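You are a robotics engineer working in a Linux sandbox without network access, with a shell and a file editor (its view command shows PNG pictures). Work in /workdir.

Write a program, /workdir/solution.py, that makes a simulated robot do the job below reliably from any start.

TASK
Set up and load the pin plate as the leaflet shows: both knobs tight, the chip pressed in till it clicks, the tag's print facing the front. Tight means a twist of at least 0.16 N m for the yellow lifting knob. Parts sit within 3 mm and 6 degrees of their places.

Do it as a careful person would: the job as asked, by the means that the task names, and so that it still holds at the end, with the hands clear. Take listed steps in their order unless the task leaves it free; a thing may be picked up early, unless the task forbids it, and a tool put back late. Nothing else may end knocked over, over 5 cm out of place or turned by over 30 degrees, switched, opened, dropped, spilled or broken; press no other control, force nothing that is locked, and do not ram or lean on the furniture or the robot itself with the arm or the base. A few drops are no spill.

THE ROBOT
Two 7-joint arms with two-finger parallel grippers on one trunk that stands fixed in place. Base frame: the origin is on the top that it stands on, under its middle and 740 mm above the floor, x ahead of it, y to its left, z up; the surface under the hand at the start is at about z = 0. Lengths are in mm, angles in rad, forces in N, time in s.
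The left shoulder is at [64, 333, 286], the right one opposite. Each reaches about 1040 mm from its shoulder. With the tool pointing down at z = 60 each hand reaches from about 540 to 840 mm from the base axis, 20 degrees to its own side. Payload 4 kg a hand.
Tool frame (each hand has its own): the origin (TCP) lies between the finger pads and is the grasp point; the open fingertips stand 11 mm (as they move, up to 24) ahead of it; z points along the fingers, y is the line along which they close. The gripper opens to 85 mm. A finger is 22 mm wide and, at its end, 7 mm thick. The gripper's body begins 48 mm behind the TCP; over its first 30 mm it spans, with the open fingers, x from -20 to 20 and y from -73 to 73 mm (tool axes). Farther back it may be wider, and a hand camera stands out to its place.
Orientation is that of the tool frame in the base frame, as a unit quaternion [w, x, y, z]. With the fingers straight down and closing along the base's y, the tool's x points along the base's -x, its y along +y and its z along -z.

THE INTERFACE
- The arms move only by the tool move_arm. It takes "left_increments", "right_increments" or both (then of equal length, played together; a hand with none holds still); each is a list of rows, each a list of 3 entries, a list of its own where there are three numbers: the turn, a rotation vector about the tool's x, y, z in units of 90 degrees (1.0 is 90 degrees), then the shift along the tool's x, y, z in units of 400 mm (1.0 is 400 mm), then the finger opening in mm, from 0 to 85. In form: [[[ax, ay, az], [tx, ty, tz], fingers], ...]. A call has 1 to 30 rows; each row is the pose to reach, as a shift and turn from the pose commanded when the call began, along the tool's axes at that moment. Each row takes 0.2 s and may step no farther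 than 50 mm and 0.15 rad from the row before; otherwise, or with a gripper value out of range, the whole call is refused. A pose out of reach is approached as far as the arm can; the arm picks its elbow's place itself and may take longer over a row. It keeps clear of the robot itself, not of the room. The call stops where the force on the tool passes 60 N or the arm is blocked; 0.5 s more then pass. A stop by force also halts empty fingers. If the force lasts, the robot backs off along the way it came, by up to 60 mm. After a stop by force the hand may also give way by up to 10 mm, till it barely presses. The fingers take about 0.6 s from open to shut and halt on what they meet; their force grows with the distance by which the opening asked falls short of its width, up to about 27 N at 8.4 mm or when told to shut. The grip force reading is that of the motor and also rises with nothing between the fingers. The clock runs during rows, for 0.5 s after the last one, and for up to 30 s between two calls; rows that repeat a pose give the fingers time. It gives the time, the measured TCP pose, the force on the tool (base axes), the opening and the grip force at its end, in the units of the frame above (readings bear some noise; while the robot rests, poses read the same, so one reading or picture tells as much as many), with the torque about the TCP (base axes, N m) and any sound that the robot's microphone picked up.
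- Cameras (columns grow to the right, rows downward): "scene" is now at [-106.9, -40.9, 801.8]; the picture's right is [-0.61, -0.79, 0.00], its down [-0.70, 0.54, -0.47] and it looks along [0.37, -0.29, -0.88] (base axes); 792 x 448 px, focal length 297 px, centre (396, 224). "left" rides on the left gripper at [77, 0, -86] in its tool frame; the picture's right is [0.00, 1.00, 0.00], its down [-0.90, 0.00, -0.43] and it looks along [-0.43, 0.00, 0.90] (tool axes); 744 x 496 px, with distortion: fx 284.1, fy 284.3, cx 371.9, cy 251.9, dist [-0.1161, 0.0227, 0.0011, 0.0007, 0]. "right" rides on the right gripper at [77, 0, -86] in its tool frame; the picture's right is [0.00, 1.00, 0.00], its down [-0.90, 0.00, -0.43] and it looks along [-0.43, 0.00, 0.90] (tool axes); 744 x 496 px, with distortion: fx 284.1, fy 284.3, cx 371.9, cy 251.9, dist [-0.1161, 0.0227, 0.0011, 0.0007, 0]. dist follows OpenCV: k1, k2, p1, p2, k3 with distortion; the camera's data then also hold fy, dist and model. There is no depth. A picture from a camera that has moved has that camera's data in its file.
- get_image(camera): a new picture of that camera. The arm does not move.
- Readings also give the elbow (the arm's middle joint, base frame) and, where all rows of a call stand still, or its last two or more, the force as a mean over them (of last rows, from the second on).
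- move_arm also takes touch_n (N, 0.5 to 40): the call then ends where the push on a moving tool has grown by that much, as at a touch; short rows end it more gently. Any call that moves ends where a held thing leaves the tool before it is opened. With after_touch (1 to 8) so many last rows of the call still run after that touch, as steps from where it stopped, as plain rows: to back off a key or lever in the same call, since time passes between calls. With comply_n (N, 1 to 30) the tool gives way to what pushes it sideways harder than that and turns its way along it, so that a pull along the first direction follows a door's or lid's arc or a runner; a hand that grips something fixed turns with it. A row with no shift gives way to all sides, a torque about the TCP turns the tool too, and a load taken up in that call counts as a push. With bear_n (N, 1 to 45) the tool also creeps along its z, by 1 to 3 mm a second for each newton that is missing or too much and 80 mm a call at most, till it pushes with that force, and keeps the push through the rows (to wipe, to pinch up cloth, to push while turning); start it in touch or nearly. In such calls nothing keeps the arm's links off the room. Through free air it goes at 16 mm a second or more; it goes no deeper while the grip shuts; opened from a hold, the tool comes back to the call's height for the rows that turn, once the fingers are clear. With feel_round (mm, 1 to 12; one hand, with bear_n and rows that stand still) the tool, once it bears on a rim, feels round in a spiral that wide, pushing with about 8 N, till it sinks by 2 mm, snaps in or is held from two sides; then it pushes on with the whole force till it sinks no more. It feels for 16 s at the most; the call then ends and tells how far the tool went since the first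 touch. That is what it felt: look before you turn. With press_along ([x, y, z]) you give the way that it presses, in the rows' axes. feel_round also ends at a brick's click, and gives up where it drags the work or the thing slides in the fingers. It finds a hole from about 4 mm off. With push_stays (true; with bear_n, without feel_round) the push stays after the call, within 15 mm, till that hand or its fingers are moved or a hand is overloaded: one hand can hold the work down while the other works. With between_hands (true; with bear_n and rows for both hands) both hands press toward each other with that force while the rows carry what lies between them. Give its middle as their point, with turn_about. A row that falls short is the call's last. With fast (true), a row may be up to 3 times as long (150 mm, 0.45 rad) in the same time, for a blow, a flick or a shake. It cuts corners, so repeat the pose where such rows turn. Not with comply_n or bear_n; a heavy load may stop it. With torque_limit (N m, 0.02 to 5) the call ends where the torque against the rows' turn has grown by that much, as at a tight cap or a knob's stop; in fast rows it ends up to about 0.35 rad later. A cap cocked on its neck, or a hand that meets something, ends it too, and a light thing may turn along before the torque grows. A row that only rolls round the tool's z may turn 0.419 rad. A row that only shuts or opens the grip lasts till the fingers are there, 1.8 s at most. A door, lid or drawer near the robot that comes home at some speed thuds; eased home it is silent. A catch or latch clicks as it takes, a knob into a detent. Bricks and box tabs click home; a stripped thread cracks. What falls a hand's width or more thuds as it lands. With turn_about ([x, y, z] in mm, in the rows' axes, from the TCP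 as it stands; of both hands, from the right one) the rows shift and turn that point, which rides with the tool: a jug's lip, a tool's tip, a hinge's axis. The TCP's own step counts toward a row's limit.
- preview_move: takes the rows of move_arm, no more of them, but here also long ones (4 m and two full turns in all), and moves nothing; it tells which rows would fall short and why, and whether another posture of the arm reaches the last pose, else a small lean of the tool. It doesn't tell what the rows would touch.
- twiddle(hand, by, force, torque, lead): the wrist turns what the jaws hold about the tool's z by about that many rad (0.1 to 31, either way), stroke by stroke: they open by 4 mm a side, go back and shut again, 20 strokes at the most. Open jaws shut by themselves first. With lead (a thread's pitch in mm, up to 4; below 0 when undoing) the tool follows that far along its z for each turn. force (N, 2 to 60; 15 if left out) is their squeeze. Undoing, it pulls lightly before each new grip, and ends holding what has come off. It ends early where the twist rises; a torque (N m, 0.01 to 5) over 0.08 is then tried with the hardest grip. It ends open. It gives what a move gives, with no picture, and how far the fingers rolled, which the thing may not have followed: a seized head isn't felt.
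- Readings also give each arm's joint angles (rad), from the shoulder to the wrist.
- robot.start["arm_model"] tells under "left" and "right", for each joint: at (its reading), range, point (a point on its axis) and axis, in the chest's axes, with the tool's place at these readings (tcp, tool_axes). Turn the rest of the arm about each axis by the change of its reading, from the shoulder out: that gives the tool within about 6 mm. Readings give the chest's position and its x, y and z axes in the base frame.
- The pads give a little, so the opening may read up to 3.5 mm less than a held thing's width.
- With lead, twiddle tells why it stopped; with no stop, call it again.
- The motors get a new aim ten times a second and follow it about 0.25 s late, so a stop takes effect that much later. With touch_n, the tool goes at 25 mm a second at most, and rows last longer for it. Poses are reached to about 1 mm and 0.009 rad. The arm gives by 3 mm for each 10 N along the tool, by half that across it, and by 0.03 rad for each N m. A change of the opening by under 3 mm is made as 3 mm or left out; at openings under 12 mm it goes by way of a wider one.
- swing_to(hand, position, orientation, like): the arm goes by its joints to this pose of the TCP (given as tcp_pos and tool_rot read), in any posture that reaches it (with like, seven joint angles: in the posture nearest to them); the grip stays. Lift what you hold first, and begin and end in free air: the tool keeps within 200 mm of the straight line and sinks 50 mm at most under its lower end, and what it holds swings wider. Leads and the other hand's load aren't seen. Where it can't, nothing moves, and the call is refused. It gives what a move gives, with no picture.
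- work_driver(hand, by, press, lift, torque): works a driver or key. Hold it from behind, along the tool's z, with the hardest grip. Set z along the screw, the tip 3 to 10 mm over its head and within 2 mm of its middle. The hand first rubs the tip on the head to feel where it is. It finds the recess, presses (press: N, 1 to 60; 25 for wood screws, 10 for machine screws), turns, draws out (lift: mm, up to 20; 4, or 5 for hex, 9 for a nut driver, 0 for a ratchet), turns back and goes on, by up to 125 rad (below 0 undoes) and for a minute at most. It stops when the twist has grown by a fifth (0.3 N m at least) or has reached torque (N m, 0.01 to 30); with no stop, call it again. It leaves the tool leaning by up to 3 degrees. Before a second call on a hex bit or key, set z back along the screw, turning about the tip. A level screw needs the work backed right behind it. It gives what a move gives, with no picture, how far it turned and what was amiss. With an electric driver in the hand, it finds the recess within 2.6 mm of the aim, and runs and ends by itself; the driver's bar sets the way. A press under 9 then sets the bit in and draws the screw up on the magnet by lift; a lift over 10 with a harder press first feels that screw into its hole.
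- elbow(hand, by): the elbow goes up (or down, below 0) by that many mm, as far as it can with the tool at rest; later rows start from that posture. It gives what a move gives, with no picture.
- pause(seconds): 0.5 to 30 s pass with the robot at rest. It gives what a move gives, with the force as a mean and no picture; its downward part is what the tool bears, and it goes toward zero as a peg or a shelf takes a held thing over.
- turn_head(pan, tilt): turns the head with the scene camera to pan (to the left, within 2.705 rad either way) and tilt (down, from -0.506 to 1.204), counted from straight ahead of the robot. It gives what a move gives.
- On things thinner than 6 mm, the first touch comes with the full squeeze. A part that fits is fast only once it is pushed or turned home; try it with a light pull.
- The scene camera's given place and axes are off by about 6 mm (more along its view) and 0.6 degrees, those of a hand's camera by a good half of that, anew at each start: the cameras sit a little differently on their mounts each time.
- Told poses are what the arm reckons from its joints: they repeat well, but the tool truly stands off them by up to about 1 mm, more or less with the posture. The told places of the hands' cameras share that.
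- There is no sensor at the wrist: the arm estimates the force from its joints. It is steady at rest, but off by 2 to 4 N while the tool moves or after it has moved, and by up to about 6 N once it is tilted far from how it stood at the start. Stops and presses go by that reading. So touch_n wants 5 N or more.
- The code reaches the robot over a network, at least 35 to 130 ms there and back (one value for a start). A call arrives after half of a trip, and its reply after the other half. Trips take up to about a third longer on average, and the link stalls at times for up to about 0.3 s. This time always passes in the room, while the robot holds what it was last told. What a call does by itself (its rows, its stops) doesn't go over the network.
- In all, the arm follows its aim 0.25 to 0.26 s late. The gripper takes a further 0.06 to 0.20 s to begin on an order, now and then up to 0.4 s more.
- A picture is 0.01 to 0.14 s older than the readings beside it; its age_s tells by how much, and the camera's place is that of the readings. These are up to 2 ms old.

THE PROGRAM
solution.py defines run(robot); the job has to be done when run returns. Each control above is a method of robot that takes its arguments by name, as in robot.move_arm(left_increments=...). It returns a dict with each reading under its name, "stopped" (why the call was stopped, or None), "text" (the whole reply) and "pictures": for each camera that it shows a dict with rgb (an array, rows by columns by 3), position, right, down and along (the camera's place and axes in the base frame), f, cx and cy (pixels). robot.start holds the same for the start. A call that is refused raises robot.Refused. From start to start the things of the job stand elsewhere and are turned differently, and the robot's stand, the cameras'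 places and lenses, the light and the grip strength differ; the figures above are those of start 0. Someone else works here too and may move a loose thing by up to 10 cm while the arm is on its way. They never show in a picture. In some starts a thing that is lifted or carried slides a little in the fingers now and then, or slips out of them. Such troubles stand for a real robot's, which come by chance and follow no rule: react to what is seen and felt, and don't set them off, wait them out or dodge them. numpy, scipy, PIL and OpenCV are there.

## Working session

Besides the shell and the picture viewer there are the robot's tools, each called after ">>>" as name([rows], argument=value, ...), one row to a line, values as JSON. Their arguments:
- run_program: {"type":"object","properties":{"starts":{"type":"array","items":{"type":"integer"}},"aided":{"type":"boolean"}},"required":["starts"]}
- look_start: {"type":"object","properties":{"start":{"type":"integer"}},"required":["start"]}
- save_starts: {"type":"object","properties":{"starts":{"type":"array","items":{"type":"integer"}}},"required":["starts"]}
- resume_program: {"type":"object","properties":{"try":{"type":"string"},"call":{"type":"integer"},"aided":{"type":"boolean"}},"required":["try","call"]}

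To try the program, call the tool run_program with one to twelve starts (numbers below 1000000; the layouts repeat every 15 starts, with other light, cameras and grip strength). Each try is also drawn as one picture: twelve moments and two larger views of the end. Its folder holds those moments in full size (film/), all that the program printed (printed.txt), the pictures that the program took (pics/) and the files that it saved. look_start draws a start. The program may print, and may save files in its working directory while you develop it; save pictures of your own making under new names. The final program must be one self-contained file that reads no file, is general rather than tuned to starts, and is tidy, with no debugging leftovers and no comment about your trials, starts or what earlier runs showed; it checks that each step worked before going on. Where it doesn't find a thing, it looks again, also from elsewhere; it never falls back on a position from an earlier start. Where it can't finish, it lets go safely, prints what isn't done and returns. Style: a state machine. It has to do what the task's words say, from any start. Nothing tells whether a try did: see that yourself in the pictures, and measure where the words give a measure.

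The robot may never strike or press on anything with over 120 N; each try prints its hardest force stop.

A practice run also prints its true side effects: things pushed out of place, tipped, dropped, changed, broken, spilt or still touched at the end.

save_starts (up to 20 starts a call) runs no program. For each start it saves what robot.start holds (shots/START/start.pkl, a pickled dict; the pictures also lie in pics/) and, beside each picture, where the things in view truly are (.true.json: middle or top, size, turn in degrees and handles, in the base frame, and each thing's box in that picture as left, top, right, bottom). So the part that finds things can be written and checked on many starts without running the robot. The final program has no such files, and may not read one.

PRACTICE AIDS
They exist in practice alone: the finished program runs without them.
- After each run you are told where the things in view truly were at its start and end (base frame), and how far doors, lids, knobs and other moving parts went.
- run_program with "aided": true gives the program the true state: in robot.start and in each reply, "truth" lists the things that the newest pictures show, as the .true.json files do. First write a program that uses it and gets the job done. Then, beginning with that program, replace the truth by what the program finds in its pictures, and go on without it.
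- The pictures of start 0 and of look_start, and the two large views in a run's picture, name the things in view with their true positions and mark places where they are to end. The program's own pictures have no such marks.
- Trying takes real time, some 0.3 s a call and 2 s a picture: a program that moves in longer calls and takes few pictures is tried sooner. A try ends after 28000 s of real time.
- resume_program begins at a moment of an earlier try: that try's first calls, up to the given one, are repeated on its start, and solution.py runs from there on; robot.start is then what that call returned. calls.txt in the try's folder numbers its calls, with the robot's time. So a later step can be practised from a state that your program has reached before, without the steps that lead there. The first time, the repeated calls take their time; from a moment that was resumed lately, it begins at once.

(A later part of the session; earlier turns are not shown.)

```bash
cd /workdir && ls && wc -l src/*.py && cat dev/build.sh && cat src/00_head.py src/05_job.py src/10_arm.py
```

```text
dev
pics
runs
shots
solution.py
solution_src.py
src
start0
   74 src/00_head.py
  191 src/05_job.py
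  150 src/10_arm.py
  117 src/20_plan.py
   53 src/25_grasp.py
  157 src/30_hand.py
   88 src/40_view.py
  101 src/42_plate.py
  189 src/44_parts.py
   65 src/46_bench.py
  310 src/50_cell.py
  374 src/60_job.py
 1869 total
#!/bin/sh
# usage: dev/build.sh [extra files...]  -> solution.py
cd /workdir && cat src/*.py "$@" > solution.py && python3 -m py_compile solution.py && rm -rf __pycache__ && wc -l solution.py
"""Sets up and loads the pin plate as the leaflet shows.

Order of work: twelve pins; tag, chip and both knobs; four billets.
Units are mm, rad, N and s, in the base frame unless a name says otherwise.
"""
import copy
import itertools
from contextlib import contextmanager
from dataclasses import dataclass, field
from functools import cached_property

import cv2
import numpy as np
from scipy.ndimage import label, map_coordinates
from scipy.optimize import least_squares
from scipy.spatial.transform import Rotation

SIDES = ("right", "left")
UP = np.array([0.0, 0.0, 1.0])


class Setback(Exception):
    """A step did not work out; the state machine looks again and retries."""


# ---------------------------------------------------------------- geometry

def vec(*values):
    return np.array(values, float)


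def norm(v):
    return np.linalg.norm(v, axis=-1)


def unit(v):
    return v / np.maximum(norm(v), 1e-9)[..., None]


def wrap(angle):
    return (angle + np.pi) % (2 * np.pi) - np.pi


def turn(rotvec):
    return Rotation.from_rotvec(rotvec).as_matrix()


def turn_of(matrix):
    return Rotation.from_matrix(matrix).as_rotvec()


def about(axis, angle):
    """Rotation matrices about the y (1) or z (2) axis, for an array of angles."""
    angle = np.asarray(angle, float)
    i, j = (axis + 1) % 3, (axis + 2) % 3
    m = np.zeros(angle.shape + (3, 3))
    m[..., axis, axis] = 1
    m[..., i, i] = m[..., j, j] = np.cos(angle)
    m[..., j, i] = np.sin(angle)
    m[..., i, j] = -np.sin(angle)
    return m


def level(angle):
    """The level unit vector with this compass angle."""
    return np.stack([np.cos(angle), np.sin(angle), np.zeros_like(angle)], -1)


def tool_axes(heading, lean):
    """A tool with level jaws. Its camera stands out toward `heading`, and its
    fingers point that way by `lean` from straight down."""
    return about(2, heading) @ about(1, -np.asarray(lean)) @ np.diag([1.0, -1.0, -1.0])


# ------------------------------------------------- the job, from the leaflet

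@dataclass(frozen=True)
class Kind:
    """A kind of part. Its profile lists (height, radius) from foot to head; the tag's radius
    is half its thickness. The fingers take it between the two heights of `body`."""
    name: str
    profile: tuple
    body: tuple

    @property
    def radius(self):
        return max(radius for _, radius in self.profile)

    @property
    def length(self):
        return self.profile[-1][0]


PIN = Kind("pin", ((0, 4.0), (12, 4.0), (12, 6.0), (36, 6.0), (42, 3.0)), (12, 36))
TAG = Kind("tag", ((0, 1.5), (48, 1.5)), (0, 48))
CHIP = Kind("chip", ((0, 12.0), (20, 12.0)), (0, 20))
KNOB = Kind("knob", ((0, 8.0), (8, 8.0), (8, 14.6), (30, 14.6)), (8, 30))
BRASS = Kind("brass billet", ((0, 16.0), (60, 16.0)), (0, 60))
ALUMINIUM = Kind("aluminium billet", ((0, 22.0), (60, 22.0)), (0, 60))
BILLETS = (BRASS, ALUMINIUM)

PIN_SHANK = 12.0
TAG_WIDTH = 50.0

WORK_AREA = vec(-150, -960), vec(430, 200)

# The plate's frame has its origin under the plate's middle and x toward the word FRONT.
PLATE_HALF, PLATE_TOP = vec(95, 160), 20.0
RACK_HALF, RACK_TOP = vec(75, 34), 16.0
RACKS = (vec(30, -260), vec(30, 260))
RACK_HOLES = [rack + vec(x, y) for rack in RACKS for x in (-16, 20, 56) for y in (-18, 18)]
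RACK_SLOT, RACK_SLOT_FLOOR = vec(-30, -260), 3.0
HOLE_RADIUS = 4.2
STUDS, STUD_TOP = (vec(0, -130), vec(0, 130)), 28.0
POCKET, POCKET_FLOOR = vec(66, 128), 12.5
SLOT, SLOT_FLOOR = vec(-68, -122), 7.0
NESTS = ((vec(-46, 52), BRASS), (vec(-46, -52), ALUMINIUM), (vec(46, 52), ALUMINIUM), (vec(46, -52), BRASS))


def nest_holes(middle, billet):
    """The three holes whose pins hold this kind of billet."""
    first = np.pi if billet is BRASS else 0.0
    reach = billet.radius + PIN.radius + 0.7
    return [middle + reach * level(first + k * 2 * np.pi / 3)[:2] for k in range(3)]


PLATE_HOLES = np.array([(*hole, PLATE_TOP) for middle, _ in NESTS for kind in BILLETS for hole in nest_holes(middle, kind)])


@dataclass
class Plate:
    """Where the plate is, with the racks that are bolted down beside it."""
    origin: np.ndarray
    yaw: float

    def at(self, local, z):
        local = np.asarray(local, float)
        flat = local @ about(2, self.yaw)[:2, :2].T
        return self.origin + np.concatenate([flat, np.broadcast_to(z, local.shape[:-1])[..., None]], -1)

    def local(self, point):
        return (np.asarray(point)[..., :2] - self.origin[:2]) @ about(2, self.yaw)[:2, :2]

    def floor(self, point):
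        """The height of whatever fixed surface is under a point."""
        local = self.local(point)
        z = np.where((np.abs(local) < PLATE_HALF).all(-1), PLATE_TOP, 0.0)
        for rack in RACKS:
            z = np.where((np.abs(local - rack) < RACK_HALF).all(-1), RACK_TOP, z)
        return z + self.origin[2]


@dataclass(eq=False)
class Part:
    """A part: the middle of its foot, and its axes. Its z runs from foot to head; a tag's x is out of its print."""
    kind: Kind
    foot: np.ndarray
    frame: np.ndarray = field(default_factory=lambda: np.eye(3))

    @property
    def axis(self):
        return self.frame[:, 2]

    @property
    def middle(self):
        return self.foot + self.axis * self.kind.length / 2

    @property
    def head(self):
        return self.foot + self.axis * self.kind.length

    @property
    def upright(self):
        return self.axis[2] > 0.9

    @property
    def on_end(self):
        return abs(self.axis[2]) > 0.9

    @property
    def leaning(self):
        return np.abs(self.frame[2]).max() < 0.998

    @property
    def span(self):
        """The heights of its lowest and its highest point."""
        x, y, z = np.abs(self.frame[2])
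        across = x * TAG.radius + y * TAG_WIDTH / 2 if self.kind is TAG else np.hypot(x, y) * self.kind.radius
        return self.middle[2] + vec(-1, 1) * (across + z * self.kind.length / 2)

    def put(self, place):
        self.foot, self.frame = place.foot, place.frame

    def moved(self, shift, spin=np.zeros(3)):
        """The part shifted, and turned about its middle."""
        frame = turn(spin) @ self.frame
        return Part(self.kind, self.middle + shift - frame[:, 2] * self.kind.length / 2, frame)

    def contains(self, points, margin=0.0):
        x, y, z = np.moveaxis((points - self.foot) @ self.frame, -1, 0)
        radius = np.interp(z, *zip(*self.kind.profile)) + margin
        within = (np.abs(x) < radius) & (np.abs(y) < TAG_WIDTH / 2 + margin) if self.kind is TAG else np.hypot(x, y) < radius
        return within & (z > -margin) & (z < self.kind.length + margin)

    def balls(self):
        """Balls (x, y, z, radius) that cover it."""
        kind = self.kind
        across, radius = ((-20, -10, 0, 10, 20), 7.0) if kind is TAG else ((0,), 1.15 * kind.radius)
        heights = np.linspace(0.55 * radius, kind.length - 0.55 * radius, int(kind.length / radius) + 1)
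        return np.array([(*(self.foot + self.frame @ vec(0, y, z)), radius) for y in across for z in heights])

    def block(self, obstacles):
        kind = self.kind
        if kind is TAG:
            obstacles.box(self.middle, (2, TAG_WIDTH / 2, kind.length / 2), self.frame)
        elif self.on_end and not self.leaning:
            obstacles.post(self.middle, kind.radius, self.middle[2] + kind.length / 2)
        else:
            obstacles.box(self.middle, (kind.radius, kind.radius, kind.length / 2), self.frame)


@dataclass(eq=False)
class Goal:
    """A place for a part. The fingertips stay above `ground` there. A part that has yet to be
    pressed or screwed home stands `proud` of its place. Step 0 is only a halt on the way."""
    step: int
    place: Part
    ground: float
    proud: float = 0.0
    part: Part = None
    done: bool = False

    @property
    def entry(self):
        return self.place.moved(self.proud * UP)

    @property
    def depth(self):
        return self.ground - self.place.span[0]

    @property
    def screwed(self):
        return self.place.kind is KNOB and self.step > 0


def standing(kind, plate, local, z):
    return Part(kind, plate.at(local, z), about(2, plate.yaw))


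def leaflet_goals(plate):
    top, pin_foot = plate.origin[2] + PLATE_TOP, PLATE_TOP - PIN_SHANK
    goals = [Goal(1, standing(PIN, plate, hole, pin_foot), top) for nest in NESTS for hole in nest_holes(*nest)]
    goals += [Goal(2, standing(TAG, plate, SLOT, SLOT_FLOOR), top)]
    goals += [Goal(2, standing(CHIP, plate, POCKET, POCKET_FLOOR), top, 6.0)]
    goals += [Goal(2, standing(KNOB, plate, stud, PLATE_TOP), top + 8, STUD_TOP - PLATE_TOP) for stud in STUDS]
    goals += [Goal(3, standing(kind, plate, middle, PLATE_TOP), top - PIN_SHANK + PIN.length) for middle, kind in NESTS]
    return goals


def rack_places(plate):
    top = plate.origin[2] + RACK_TOP
    places = [Goal(0, standing(PIN, plate, hole, RACK_TOP - PIN_SHANK), top) for hole in RACK_HOLES]
    return places + [Goal(0, standing(TAG, plate, RACK_SLOT, RACK_SLOT_FLOOR), top)]


# -------------------------------------------------------------- kinematics

class Arm:
    """Forward and inverse kinematics of one arm, for arrays of postures."""

    AXES = (2, 1, 2, 1, 2, 1, 2)
    FLANGE = np.diag([-1.0, -1.0, 1.0])

    def __init__(self, start, side):
        model = start["arm_model"][side]
        points = np.array(model["point"] + [model["tcp"]], float)
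        axes = unit(np.array(model["axis"], float))
        for i, angle in enumerate(model["at"]):
            back = turn(-axes[i] * angle)
            points[i + 1:] = (points[i + 1:] - points[i]) @ back.T + points[i]
            axes[i + 1:] = axes[i + 1:] @ back.T
        points += start["chest position"]
        self.sign = np.round(axes[:, 1] + axes[:, 2])
        self.limits = np.array(model["range"], float)
        self.root = points[0]
        self.links = np.diff(points, axis=0)
        self.shoulder = vec(*points[0, :2], points[1, 2])
        self.upper, self.fore, self.hand = np.diff(points[[1, 3, 5, 7], 2])

    def forward(self, q):
        """The seven joints' places and the TCP (..., 8, 3), and the tool's axes."""
        angles = np.asarray(q) * self.sign
        frame = np.eye(3)
        points = [np.broadcast_to(self.root, angles.shape[:-1] + (3,))]
        for i, axis in enumerate(self.AXES):
            frame = frame @ about(axis, angles[..., i])
            points.append(points[-1] + frame @ self.links[i])
        return np.stack(points, -2), frame @ self.FLANGE

    @staticmethod
    def _zyz(m, flip):
        return (np.arctan2(flip * m[..., 1, 2], flip * m[..., 0, 2]),
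                flip * np.arccos(np.clip(m[..., 2, 2], -1, 1)),
                np.arctan2(flip * m[..., 2, 1], -flip * m[..., 2, 0]))

    def inverse(self, pos, axes, style):
        """Postures for tool poses, and whether each reaches its pose. A style
        is (swivel of the elbow, sign of joint 2, sign of joint 6)."""
        swivel, shoulder_flip, wrist_flip = np.moveaxis(np.asarray(style), -1, 0)
        wrist = pos - self.hand * axes[..., 2]
        aim = wrist
        for _ in range(3):
            ahead, span = unit(aim - self.shoulder), norm(aim - self.shoulder)
            cosine = (span ** 2 - self.upper ** 2 - self.fore ** 2) / (2 * self.upper * self.fore)
            bend = np.arccos(np.clip(cosine, -1, 1))
            rise = np.arctan2(self.fore * np.sin(bend), self.upper + self.fore * np.cos(bend))
            across = unit(np.cross(UP, ahead))
            over = np.cross(ahead, across)
            c, s = np.cos(swivel)[..., None], np.sin(swivel)[..., None]
            y = c * across - s * over
            z = np.cos(rise)[..., None] * ahead + np.sin(rise)[..., None] * (c * over + s * across)
            upper = np.stack([np.cross(y, z), y, z], -1)
            rest = np.swapaxes(upper @ about(1, bend), -1, -2) @ axes @ self.FLANGE
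            q = np.stack(self._zyz(upper, shoulder_flip) + (bend,) + self._zyz(rest, wrist_flip), -1)
            q = q * self.sign
            miss = pos - self.forward(q)[0][..., 7, :]
            aim = aim + miss
        return q, norm(miss) < 2.0

    def rolled(self, q, angle):
        """Postures with the tool rolled about its own z."""
        return q + np.eye(7)[6] * self.sign[6] * angle

    def slack(self, q):
        """How far each joint is from its nearer end."""
        return np.minimum(q - self.limits[:, 0], self.limits[:, 1] - q)

    def balls(self, q):
        """Balls that cover the moving links: (..., n, 3) middles, and their radii."""
        p = self.forward(q)[0]
        spans = ((1, 3, (0.3, 0.45, 0.6, 0.75, 0.9, 1.0), 56), (3, 5, (0.2, 0.4, 0.6, 0.8, 1.0), 50),
                 (5, 6, (0.25, 0.5, 0.75), 42))
        middles = [p[..., a, :] * (1 - t) + p[..., b, :] * t for a, b, ts, _ in spans for t in ts]
        return np.stack(middles, -2), np.array([r for _, _, ts, r in spans for _ in ts], float)


def fingertip(opening):
    """How far the fingertips stand ahead of the TCP at an opening."""
    link = 57.0
    return 24.0 - link + np.sqrt(link ** 2 - max(opening / 2 - 6.0, 0.0) ** 2)


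def hand_balls(opening):
    """Balls (x, y, z, radius) that cover the gripper and its cameras, in the tool frame."""
    tip, half = fingertip(opening), opening / 2
    knee = vec(53 + 0.12 * opening, -68 - 0.28 * opening)
    balls = []
    for s in (-1, 1):
        balls += [(x, s * (half + 3.5), tip - back, 3.9) for x in (-7.7, 7.7) for back in (3.3, 12, 21, 30)]
        balls += [(0, s * (half + 8), tip - back, 6.5) for back in (12, 23, 34)]
        for x in (-9, 9):
            balls += [(x, s * (half + out), tip - 46, 10) for out in (8, 22)]
            for t in (0.5, 1.0):
                y, z = vec(half + 24, tip - 50) * (1 - t) + knee * t
                balls.append((x, s * y, z, 12))
        balls += [(0, s * 12, -68, 20), (0, s * 22, -92, 23), (83, s * 8, -103, 22), (62, s * 26, -160, 25)]
    balls += [(0, 0, z, 39) for z in (-132, -165)] + [(55, 0, -120, 14)]
    return np.array(balls, float)


def carry(balls, pos, axes):
    """The middles of tool-frame balls at tool poses: (..., n, 3)."""
    return pos[..., None, :] + balls[:, :3] @ np.swapaxes(axes, -1, -2)


class Obstacles:
    """Upright cylinders, boxes and capsules that the arm has to stay out of."""

    def __init__(self):
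        self.posts, self.boxes, self.capsules = [], [], []

    def post(self, place, radius, top):
        self.posts.append((place[0], place[1], radius, top))

    def box(self, middle, half, axes):
        self.boxes.append((np.asarray(middle, float), np.asarray(half, float), axes))

    def capsule(self, a, b, radius):
        self.capsules.append((np.asarray(a, float), np.asarray(b, float), radius))

    def gap(self, middles, radii):
        """The least distance from each set of balls (..., n, 3) to anything."""
        gap = np.full(middles.shape[:-1], 1e3)
        if self.posts:
            posts = np.array(self.posts)
            low = middles[..., 2] - radii < posts[:, 3].max() + 30
            p = middles[low][:, None, :]
            out = np.hypot(p[..., 0] - posts[:, 0], p[..., 1] - posts[:, 1]) - posts[:, 2]
            over = p[..., 2] - posts[:, 3]
            d = np.hypot(np.maximum(out, 0), np.maximum(over, 0)) + np.minimum(np.maximum(out, over), 0)
            gap[low] = np.minimum(gap[low], d.min(-1))
        for middle, half, axes in self.boxes:
            out = np.abs((middles - middle) @ axes) - half
            gap = np.minimum(gap, norm(np.maximum(out, 0)) + np.minimum(out.max(-1), 0))
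        for a, b, radius in self.capsules:
            gap = np.minimum(gap, segment_gap(middles, a, b) - radius)
        return (gap - radii).min(-1)


def segment_gap(points, a, b):
    """Distance from points to the segment a-b."""
    t = np.clip(((points - a) * (b - a)).sum(-1) / np.maximum(((b - a) ** 2).sum(-1), 1e-9), 0, 1)
    return norm(points - a - t[..., None] * (b - a))
```

```bash
cd /workdir && cat src/20_plan.py src/25_grasp.py
```

```text
# ---------------------------------------------------------------- planning

# The robot keeps its hands this far from each arm's column, and reckons with a bulge at the back of the wrist.
COLUMN_RADIUS = 61.0
LINK_RADIUS = 60.0
WRIST_BULGE = np.array([(-47.0, 0, -145, 20)])
# Close to the right arm's base there is work that needs the elbow fully bent.
LEAST_SLACK = vec(0.04, 0.04, 0.04, 0.0, 0.04, 0.04, 0.04)
# A load is carried low and over the bench: the TCP stays between these corners.
CARRY_SPACE = vec(-110, -860, 0), vec(385, 170, 210)
STYLES = np.array([(swivel, s2, s6) for swivel in np.radians([-50, -32, -16, 0, 16, 32, 50])
                   for s2 in (1, -1) for s6 in (1, -1)])


class Planner:
    """Chooses postures and clear joint paths for one arm, in a given state of the room."""

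    def __init__(self, arm, columns, fixtures, things, travel_height):
        self.arm, self.columns, self.fixtures, self.things, self.travel_height = arm, columns, fixtures, things, travel_height
        self.random = np.random.default_rng(0)

    def hand_gap(self, pos, axes, balls):
        bulging = np.r_[balls, WRIST_BULGE]
        return np.minimum(self.things.gap(carry(balls, pos, axes), balls[:, 3]),
                          self.columns.gap(carry(bulging, pos, axes), bulging[:, 3]))

    def link_gap(self, q):
        middles, radii = self.arm.balls(q)
        joints, axes = self.arm.forward(q)
        gap = np.minimum(self.things.gap(middles, radii), self.fixtures.gap(middles, radii))
        gap = np.minimum(gap, self.columns.gap(middles[..., 7:, :], radii[7:]))
        rough = np.array([(0, 0, -20, 45), (0, 45, -75, 30), (0, -45, -75, 30), (83, 0, -103, 26), (62, 0, -160, 45)])
        own = segment_gap(carry(rough, joints[..., 7, :], axes), joints[..., 1:2, :], joints[..., 3:4, :])
        return np.minimum(gap, (own - rough[:, 3] - LINK_RADIUS).min(-1))

    def postures(self, pos, axes, balls, rise=0.0, roll=0.0):
        """Ways to hold the tool at any of the poses given, to `roll` it there, and to lift it straight
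        up by `rise`. Gives each way's cost, the index of its pose, and its posture at the top."""
        heights = np.linspace(0, rise, 3 if rise else 1)
        gaps = [self.hand_gap(pos + h * UP, axes, balls) for h in np.linspace(0, rise, 6 if rise else 1)]
        gaps += [self.hand_gap(pos, axes @ about(2, angle), balls) - 5 for angle in np.linspace(0, roll, 13 if roll else 0)]
        gap = np.min(gaps, 0)
        free = (gap > 0.5) & (self.fixtures.gap(carry(balls, pos, axes), balls[:, 3]) > 0.3)
        pose, style = (grid.ravel() for grid in np.meshgrid(np.flatnonzero(free), np.arange(len(STYLES))))
        cost = 0.12 * np.maximum(12 - gap[pose], 0) + 0.5 * np.abs(STYLES[style, 0]) + 0.2 * (STYLES[style, 2] < 0)
        q = below = np.zeros((0, 7))
        for h in heights:
            if not len(pose):
                return cost, pose, q[:0]
            q, good = self.arm.inverse(pos[pose] + h * UP, axes[pose], STYLES[style])
            slack = np.minimum(self.arm.slack(q), self.arm.slack(self.arm.rolled(q, roll)))
            good &= (slack > LEAST_SLACK).all(-1) & (q[:, 3] > 0.25) & (np.abs(q[:, 2]) < 1.9) & (np.abs(q[:, 5]) > 0.12)
            if h:
                good &= np.abs(q - below).max(-1) < 0.7
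            pose, style, cost, q, slack = pose[good], style[good], cost[good], q[good], slack[good]
            links = self.link_gap(q)
            strain = (np.interp(slack, (0, 0.05, 0.3), (4, 0.75, 0)).sum(-1) + 3 * np.maximum(0.45 - np.abs(q[:, 5]), 0)
                      + 2 * np.maximum(0.7 - q[:, 3], 0) + 0.03 * np.maximum(30 - links, 0))
            good = links > 3
            pose, style, cost, q = pose[good], style[good], (cost + strain / len(heights))[good], q[good]
            below = q
        return cost, pose, q

    def _room(self, q, balls, loaded):
        joints, axes = self.arm.forward(q)
        pos = joints[..., 7, :]
        height = (carry(balls, pos, axes)[..., 2] - balls[:, 3]).min(-1)
        inside = np.minimum(pos - CARRY_SPACE[0], CARRY_SPACE[1] - pos).min(-1) + (0 if loaded else 1e3)
        return np.stack([self.hand_gap(pos, axes, balls), self.link_gap(q), height - self.travel_height + 12, inside + 12], -1)

    def path(self, start, goal, balls, loaded):
        """Postures to pass through, so that each straight joint move between them is clear, or None.
        Branches of clear moves grow from both ends till two of them meet."""
        ends = self._room(np.array([start, goal]), balls, loaded)

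        def clear(a, b):
            q = np.linspace(a, b, int(np.abs(b - a).max() / 0.06) + 3)
            need = np.full((len(q), 4), 12.0)
            for end, room in zip((start, goal), ends):
                need = np.minimum(need, room - 2 + 25 * np.abs(q - end).max(-1)[:, None])
            return (self._room(q, balls, loaded) >= need).all()

        if clear(start, goal):
            return [goal]
        low, high = self.arm.limits[:, 0] + 0.1, self.arm.limits[:, 1] - 0.1
        trees, ways = ([[start]], [[goal]]), []
        for attempt in range(3000):
            own, other = trees[attempt % 2], trees[1 - attempt % 2]
            stray = self.random.normal(0, min(0.15 + attempt / 200, 0.9), 7) * vec(1, 0.7, 0.7, 0.9, 0.8, 0.8, 0.6)
            aim = np.clip(start + self.random.uniform(-0.1, 1.1) * (goal - start) + stray, low, high)
            branch = min(own, key=lambda branch: norm(branch[-1] - aim))
            via = branch[-1] + (aim - branch[-1]) * self.random.uniform(0.3, 1)
            if self._room(via[None], balls, loaded).min() < 16 or not clear(branch[-1], via):
                continue
            own.append(branch + [via])
            facing = min(other, key=lambda branch: norm(branch[-1] - via))
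            if clear(via, facing[-1]):
                way = own[-1] + facing[::-1]
                ways.append(shortened(way if own is trees[0] else way[::-1], clear))
            if ways and len(ways) + attempt / 100 > 6:
                return min(ways, key=lambda way: (norm(np.diff(way, axis=0)) + 0.3).sum())[1:]
        return None


def shortened(way, clear):
    """A list of postures without those that a clear move can skip."""
    if len(way) < 3:
        return way
    farthest = next((i for i in range(len(way) - 1, 1, -1) if clear(way[0], way[i])), 1)
    return way[:1] + shortened(way[farthest:], clear)


def travel_cost(a, b):
    change = np.abs(a - b)
    return 0.35 * change.max(-1) + 0.08 * change.sum(-1)


# ------------------------------------------------------------------ grasps

PAD_HALF_WIDTH, PAD_LENGTH = 11.0, 37.0
HEADINGS = np.radians(np.arange(0, 360, 15))


@dataclass
class Grasp:
    """A part as it sits in the jaws (in the tool frame), the width that they take
    it by, and how far that is from the firmest hold."""
    part: Part
    width: float
    shy: float = 0.0

    def poses(self, part):
        """The tool poses, with level jaws and from above, that hold it where `part` is."""
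        by_ends = abs(self.part.axis[1]) > 0.5
        spins = np.zeros(1) if part.kind is TAG else vec(0, np.pi) if by_ends or not part.on_end or part.leaning else HEADINGS
        axes = part.frame @ about(2, spins) @ self.part.frame.T
        axes = axes[(np.abs(axes[:, 2, 1]) < 0.3) & (axes[:, 2, 2] < -0.45)]
        return part.foot - axes @ self.part.foot, axes


def make_grasps(kind, frame, stands, cramped):
    """The firmest hold that has a part's axes at `frame` in the tool frame, some shallower ones and, if room is
    `cramped`, some off its middle. In each of the `stands` (part, ground) the fingertips stay above the ground."""
    width = vec(2 * kind.radius, TAG_WIDTH if kind is TAG else 2 * kind.radius, kind.length)[np.abs(frame[1]).argmax()]
    tip = fingertip(width)

    def firmness(feet):
        line = feet[:, None, :] + np.arange(kind.body[0], kind.body[1] + 0.5)[:, None] * frame[:, 2]
        inside = np.minimum(PAD_HALF_WIDTH - np.abs(line[..., 0]), PAD_LENGTH / 2 - np.abs(line[..., 2] - tip + PAD_LENGTH / 2))
        hold = np.clip(inside + 0.5, 0, 3.5).sum(-1) + 0.1 * np.maximum(inside, 0).sum(-1) + 0.01 * line[..., 2].mean(-1)
        return hold * (line[..., 2].min(-1) >= -25)

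    attitudes = [Grasp(Part(kind, np.zeros(3), frame), width).poses(part)[1] for part, _ in stands]
    if not all(len(axes) for axes in attitudes):
        return []
    feet = np.stack(np.meshgrid(np.arange(-60, 60.5), -frame[1, 2] * kind.length / 2, np.arange(-40, 85.5)), -1).reshape(-1, 3)
    for (part, ground), axes in zip(stands, attitudes):
        corners = vec((-PAD_HALF_WIDTH, 0, tip), (PAD_HALF_WIDTH, 0, tip)) - feet[:, None, :]
        feet = feet[(corners @ axes[0, 2]).min(-1) + part.foot[2] >= ground + (2.9 if part.on_end else 1.2)]
    if not len(feet):
        return []
    firmest = feet[firmness(feet).argmax()]
    grasps = []
    for aside, shy in itertools.product((0, -6, 6, -12, 12) if cramped else (0,), (0, 5, 10)):
        foot = feet[norm(feet - firmest - vec(aside, 0, shy)).argmin()]
        if firmness(foot[None])[0] >= 12 + 3 * shy and not any(norm(foot - other.part.foot) < 3 for other in grasps):
            grasps.append(Grasp(Part(kind, foot, frame), width, norm(foot - firmest)))
    return grasps
```

```bash
cd /workdir && cat src/30_hand.py src/40_view.py
```

```text
# ------------------------------------------------------------------ motion

class Hand:
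    """One arm of the robot, moved by absolute tool poses."""

    def __init__(self, robot, readings, side):
        self.robot, self.readings, self.side = robot, readings, side
        self.arm = Arm(robot.start, side)
        self.asked = min(self.opening, 85.0)
        self.aim = self.pos, self.axes
        self.heard = ""

    def _read(self, name):
        return self.readings[f"{self.side}_{name}"]

    @property
    def pos(self):
        return np.array(self._read("tcp_pos"), float)

    @property
    def axes(self):
        return Rotation.from_quat(np.roll(self._read("tool_rot"), -1)).as_matrix()

    @property
    def joints(self):
        return np.array(self._read("joint angles"), float)

    @property
    def force(self):
        return np.array(self._read("contact_force"), float)

    @property
    def opening(self):
        return float(self._read("opening"))

    @property
    def twist(self):
        """The torque against turning clockwise, seen from above."""
        return float(self._read("ft_torque")[2])

    def call(self, control, **arguments):
        try:
            reply = getattr(self.robot, control)(**arguments)
        except self.robot.Refused as refusal:
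            raise Setback(f"{control} was refused: {refusal}") from refusal
        self.readings.update(reply)
        self.heard += str(reply.get("heard", ""))
        return reply

    def rows(self, poses):
        pos, axes = self.aim
        return [[(turn_of(axes.T @ a) / (np.pi / 2)).tolist(), (axes.T @ (p - pos) / 400).tolist(), self.asked]
                for p, a in poses]

    def follow(self, poses, **options):
        """Passes through tool poses, one row each. Rows count from the pose last
        commanded, so `aim` has to keep step with that."""
        start = self.aim[0]
        reply = self.call("move_arm", **{f"{self.side}_increments": self.rows(poses)}, **options)
        self.aim = poses[-1]
        if "row's line" in (reply["stopped"] or ""):
            way = unit(poses[-1][0] - start)
            self.aim = start + way * (way @ (self.pos - start)), poses[-1][1]
        elif reply["stopped"] or "bear_n" in options or "out of reach" in reply["text"]:
            self.aim = self.pos, self.axes
        return reply

    def line(self, pos=None, axes=None, step=30.0):
        """Poses on a straight way from the present aim; what is left out stays as it is."""
        start, frame = self.aim
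        shift = np.zeros(3) if pos is None else pos - start
        spin = np.zeros(3) if axes is None else turn_of(axes @ frame.T)
        count = int(min(max(norm(shift) / step, norm(spin) / 0.12) + 1, 28))
        return [(start + share * shift, turn(share * spin) @ frame) for share in np.arange(1, count + 1) / count]

    def move(self, pos=None, axes=None, step=30.0):
        self._expect_no_stop(self.follow(self.line(pos, axes, step)))

    def touch(self, pos, axes=None, force=8.0):
        """Goes gently toward a pose. True if it met something on the way."""
        reply = self.follow(self.line(pos, axes, 4.0), touch_n=force)
        if "row's line" in (reply["stopped"] or ""):
            return True
        self._expect_no_stop(reply)
        return False

    def bear_down(self, force, rows, **options):
        """Presses straight down for some rows. Gives why the call stopped, if it did."""
        down = (self.aim[1].T @ -UP).tolist()
        return self.follow([self.aim] * rows, bear_n=force, press_along=down, **options)["stopped"]

    def push(self, most):
        """Presses straight down by small steps, giving way to the side, till something
        snaps or the force passes `most`. Then it eases off where it stands."""
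        for _ in range(20):
            if "snap" in self.heard or self.force[2] > most:
                break
            self.move(self.aim[0] + 0.25 * self.force * (1, 1, 0) - 2 * UP)
        self.move(self.pos)

    def follows(self, *shifts):
        """How far the last of these shifts truly moves the hand. It then goes back the way it came."""
        start = self.pos
        for shift in shifts:
            before = self.pos
            self.move(start + shift, step=2)
        moved = norm(self.pos - before)
        self.move(start + shifts[0], step=2)
        self.move(start, step=2)
        return moved

    def rolling(self, angle, sink=0.0):
        """Poses that roll an upright tool clockwise as seen from above, and lower it by `sink`."""
        pos, axes = self.aim
        shares = np.linspace(0, 1, int(abs(angle) / 0.4) + 2)[1:]
        return [(pos - share * sink * UP, axes @ about(2, share * angle)) for share in shares]

    def roll(self, angle, sink=0.0):
        self._expect_no_stop(self.follow(self.rolling(angle, sink)))

    def can_roll(self, angle):
        reply = self.robot.preview_move(**{f"{self.side}_increments": self.rows(self.rolling(angle))})
        return "every row is in reach" in reply["text"]

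    def grip(self, opening):
        self.asked = float(np.clip(opening, 0, 85))
        self.follow([self.aim] * 2)

    def _expect_no_stop(self, reply):
        if reply["stopped"] or "out of reach" in reply["text"]:
            raise Setback(f"the {self.side} arm fell short: {reply['stopped'] or 'out of reach'}")

    def swing(self, q, splits=3):
        """Goes straight to a posture; in two halves where the robot refuses the whole."""
        joints, axes = self.arm.forward(q)
        try:
            reply = self.call("swing_to", hand=self.side, position=joints[7].tolist(), like=q.tolist(),
                              orientation=np.roll(Rotation.from_matrix(axes).as_quat(), 1).tolist())
        except Setback:
            if not splits:
                raise
            self.swing((self.joints + q) / 2, splits - 1)
            self.swing(q, splits - 1)
            return
        self.aim = joints[7], axes
        if reply["stopped"] or norm(self.pos - joints[7]) > 3:
            self.aim = self.pos, self.axes
        if reply["stopped"] or norm(self.pos - joints[7]) > 15:
            raise Setback(f"the {self.side} arm did not arrive: {reply['stopped']}")

    def capsules(self, q):
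        """The arm in a posture, as an obstacle for the other one."""
        p, axes = self.arm.forward(q)
        camera = p[7] + axes @ vec(70, 0, -130)
        return [(p[1], p[3], LINK_RADIUS), (p[3], p[5], LINK_RADIUS), (p[5], p[6], 65), (p[6], p[7], 90), (camera, camera, 65)]


# ------------------------------------------------------------------ vision

class View:
    """A picture with its camera. `told` is the camera's pose as the robot gives it."""

    def __init__(self, picture, hand, mount):
        self.side = hand.side
        self.rgb = np.asarray(picture["rgb"], np.float32)
        self.focal = vec(picture["f"], picture.get("fy", picture["f"]))
        self.centre = vec(picture["cx"], picture["cy"])
        self.dist = np.array(picture.get("dist", np.zeros(5)), float)
        axes = np.array([picture["right"], picture["down"], picture["along"]], float).T
        self.told = np.array(picture["position"], float), Rotation.from_matrix(axes).as_matrix()
        self.correct(mount)
        self.free = np.zeros(self.rgb.shape[:2], np.uint8)
        self.free[2:-2, 2:-2] = 1
        self.holes = np.zeros((0, 3)), np.zeros((0, 2))
        balls = hand_balls(hand.opening)
        middles = carry(balls, hand.pos, hand.axes)
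        for (u, v), radius, depth in zip(self.project(middles), balls[:, 3], (middles - self.origin) @ self.axes[:, 2]):
            if depth > 25 and abs(u) < 2000 and abs(v) < 2000:
                cv2.circle(self.free, (round(u), round(v)), round(self.focal[0] * (radius + 1) / depth), 0, -1)

    @cached_property
    def edges(self):
        """Each pixel's edge as a vector at twice the angle of its normal, of length 0 to 1."""
        tone = cv2.GaussianBlur(np.log(self.rgb + 25), (0, 0), 0.8)
        gx, gy = cv2.Sobel(tone, -1, 1, 0) / 8, cv2.Sobel(tone, -1, 0, 1) / 8
        steep = np.sqrt((gx ** 2 + gy ** 2).sum(-1)) + 1e-6
        doubled = np.dstack([(gx ** 2 - gy ** 2).sum(-1), 2 * (gx * gy).sum(-1)])
        return doubled * (self.free / (steep * (steep + 0.06)))[..., None]

    @cached_property
    def tints(self):
        """How much redder, bluer and lighter than the bench's wood each pixel is, as logarithms."""
        r, g, b = np.moveaxis(np.log(cv2.GaussianBlur(self.rgb, (0, 0), 0.8) + 5), -1, 0)
        tints = np.dstack([r - g, b - g, g])
        values, shown = self.sample(grid(*WORK_AREA, 6.0, 0.0), tints)
        red, blue, light = np.moveaxis(values, -1, 0)
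        wooden = shown & (red > 0.08) & (red - blue > 0.3) & (blue > -0.6) & (light > 4.2)
        return tints - (np.median(values[wooden], 0) if wooden.sum() > 50 else vec(0.2, -0.3, 5.0))

    def correct(self, error):
        """Places the camera by a shift and a turn in its own axes."""
        origin, axes = self.told
        self.origin, self.axes = origin + axes @ error[:3], axes @ turn(error[3:])

    def project(self, points):
        """Pixels of points; those behind the camera or far aside land outside the picture."""
        seen = (np.asarray(points) - self.origin) @ self.axes
        depth = np.maximum(seen[..., 2], 1e-3)
        x, y = np.clip(seen[..., 0] / depth, -9, 9), np.clip(seen[..., 1] / depth, -9, 9)
        k1, k2, p1, p2, k3 = self.dist
        r2 = x * x + y * y
        near = np.minimum(r2, 4.5)
        scale = 1 + near * (k1 + near * (k2 + near * k3))
        bent = np.stack([x * scale + 2 * p1 * x * y + p2 * (r2 + 2 * x * x),
                         y * scale + 2 * p2 * x * y + p1 * (r2 + 2 * y * y)], -1)
        return bent * self.focal + self.centre

    def sample(self, points, image=None):
        """The picture's values at points (rows, columns, 3), and which of them it shows."""
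        pixels = self.project(points).astype(np.float32)
        values = cv2.remap(self.rgb if image is None else image, pixels, None, cv2.INTER_LINEAR)
        return values, cv2.remap(self.free, pixels, None, cv2.INTER_NEAREST) > 0


def grid(low, high, step, z):
    """Points of a level grid; rows run along x and columns along y."""
    x, y = np.meshgrid(np.arange(low[0], high[0] + step / 2, step),
                       np.arange(low[1], high[1] + step / 2, step), indexing="ij")
    return np.stack([x, y, np.full_like(x, z, float)], -1)


def ring_kernel(inner, outer):
    size = int(np.ceil(outer)) + 1
    r = np.hypot(*np.mgrid[-size:size + 1, -size:size + 1])
    kernel = (np.clip(outer - r + 0.5, 0, 1) - np.clip(inner - r + 0.5, 0, 1) * (inner > 0)).astype(np.float32)
    return kernel / kernel.sum()


def peaks(score, least, apart):
    """Rows and columns of the local maxima over `least`, the best first."""
    top = cv2.dilate(score, np.ones((2 * apart + 1,) * 2, np.uint8))
    found = np.argwhere((score >= top) & (score > least))
    return found[np.argsort(-score[tuple(found.T)])]
```

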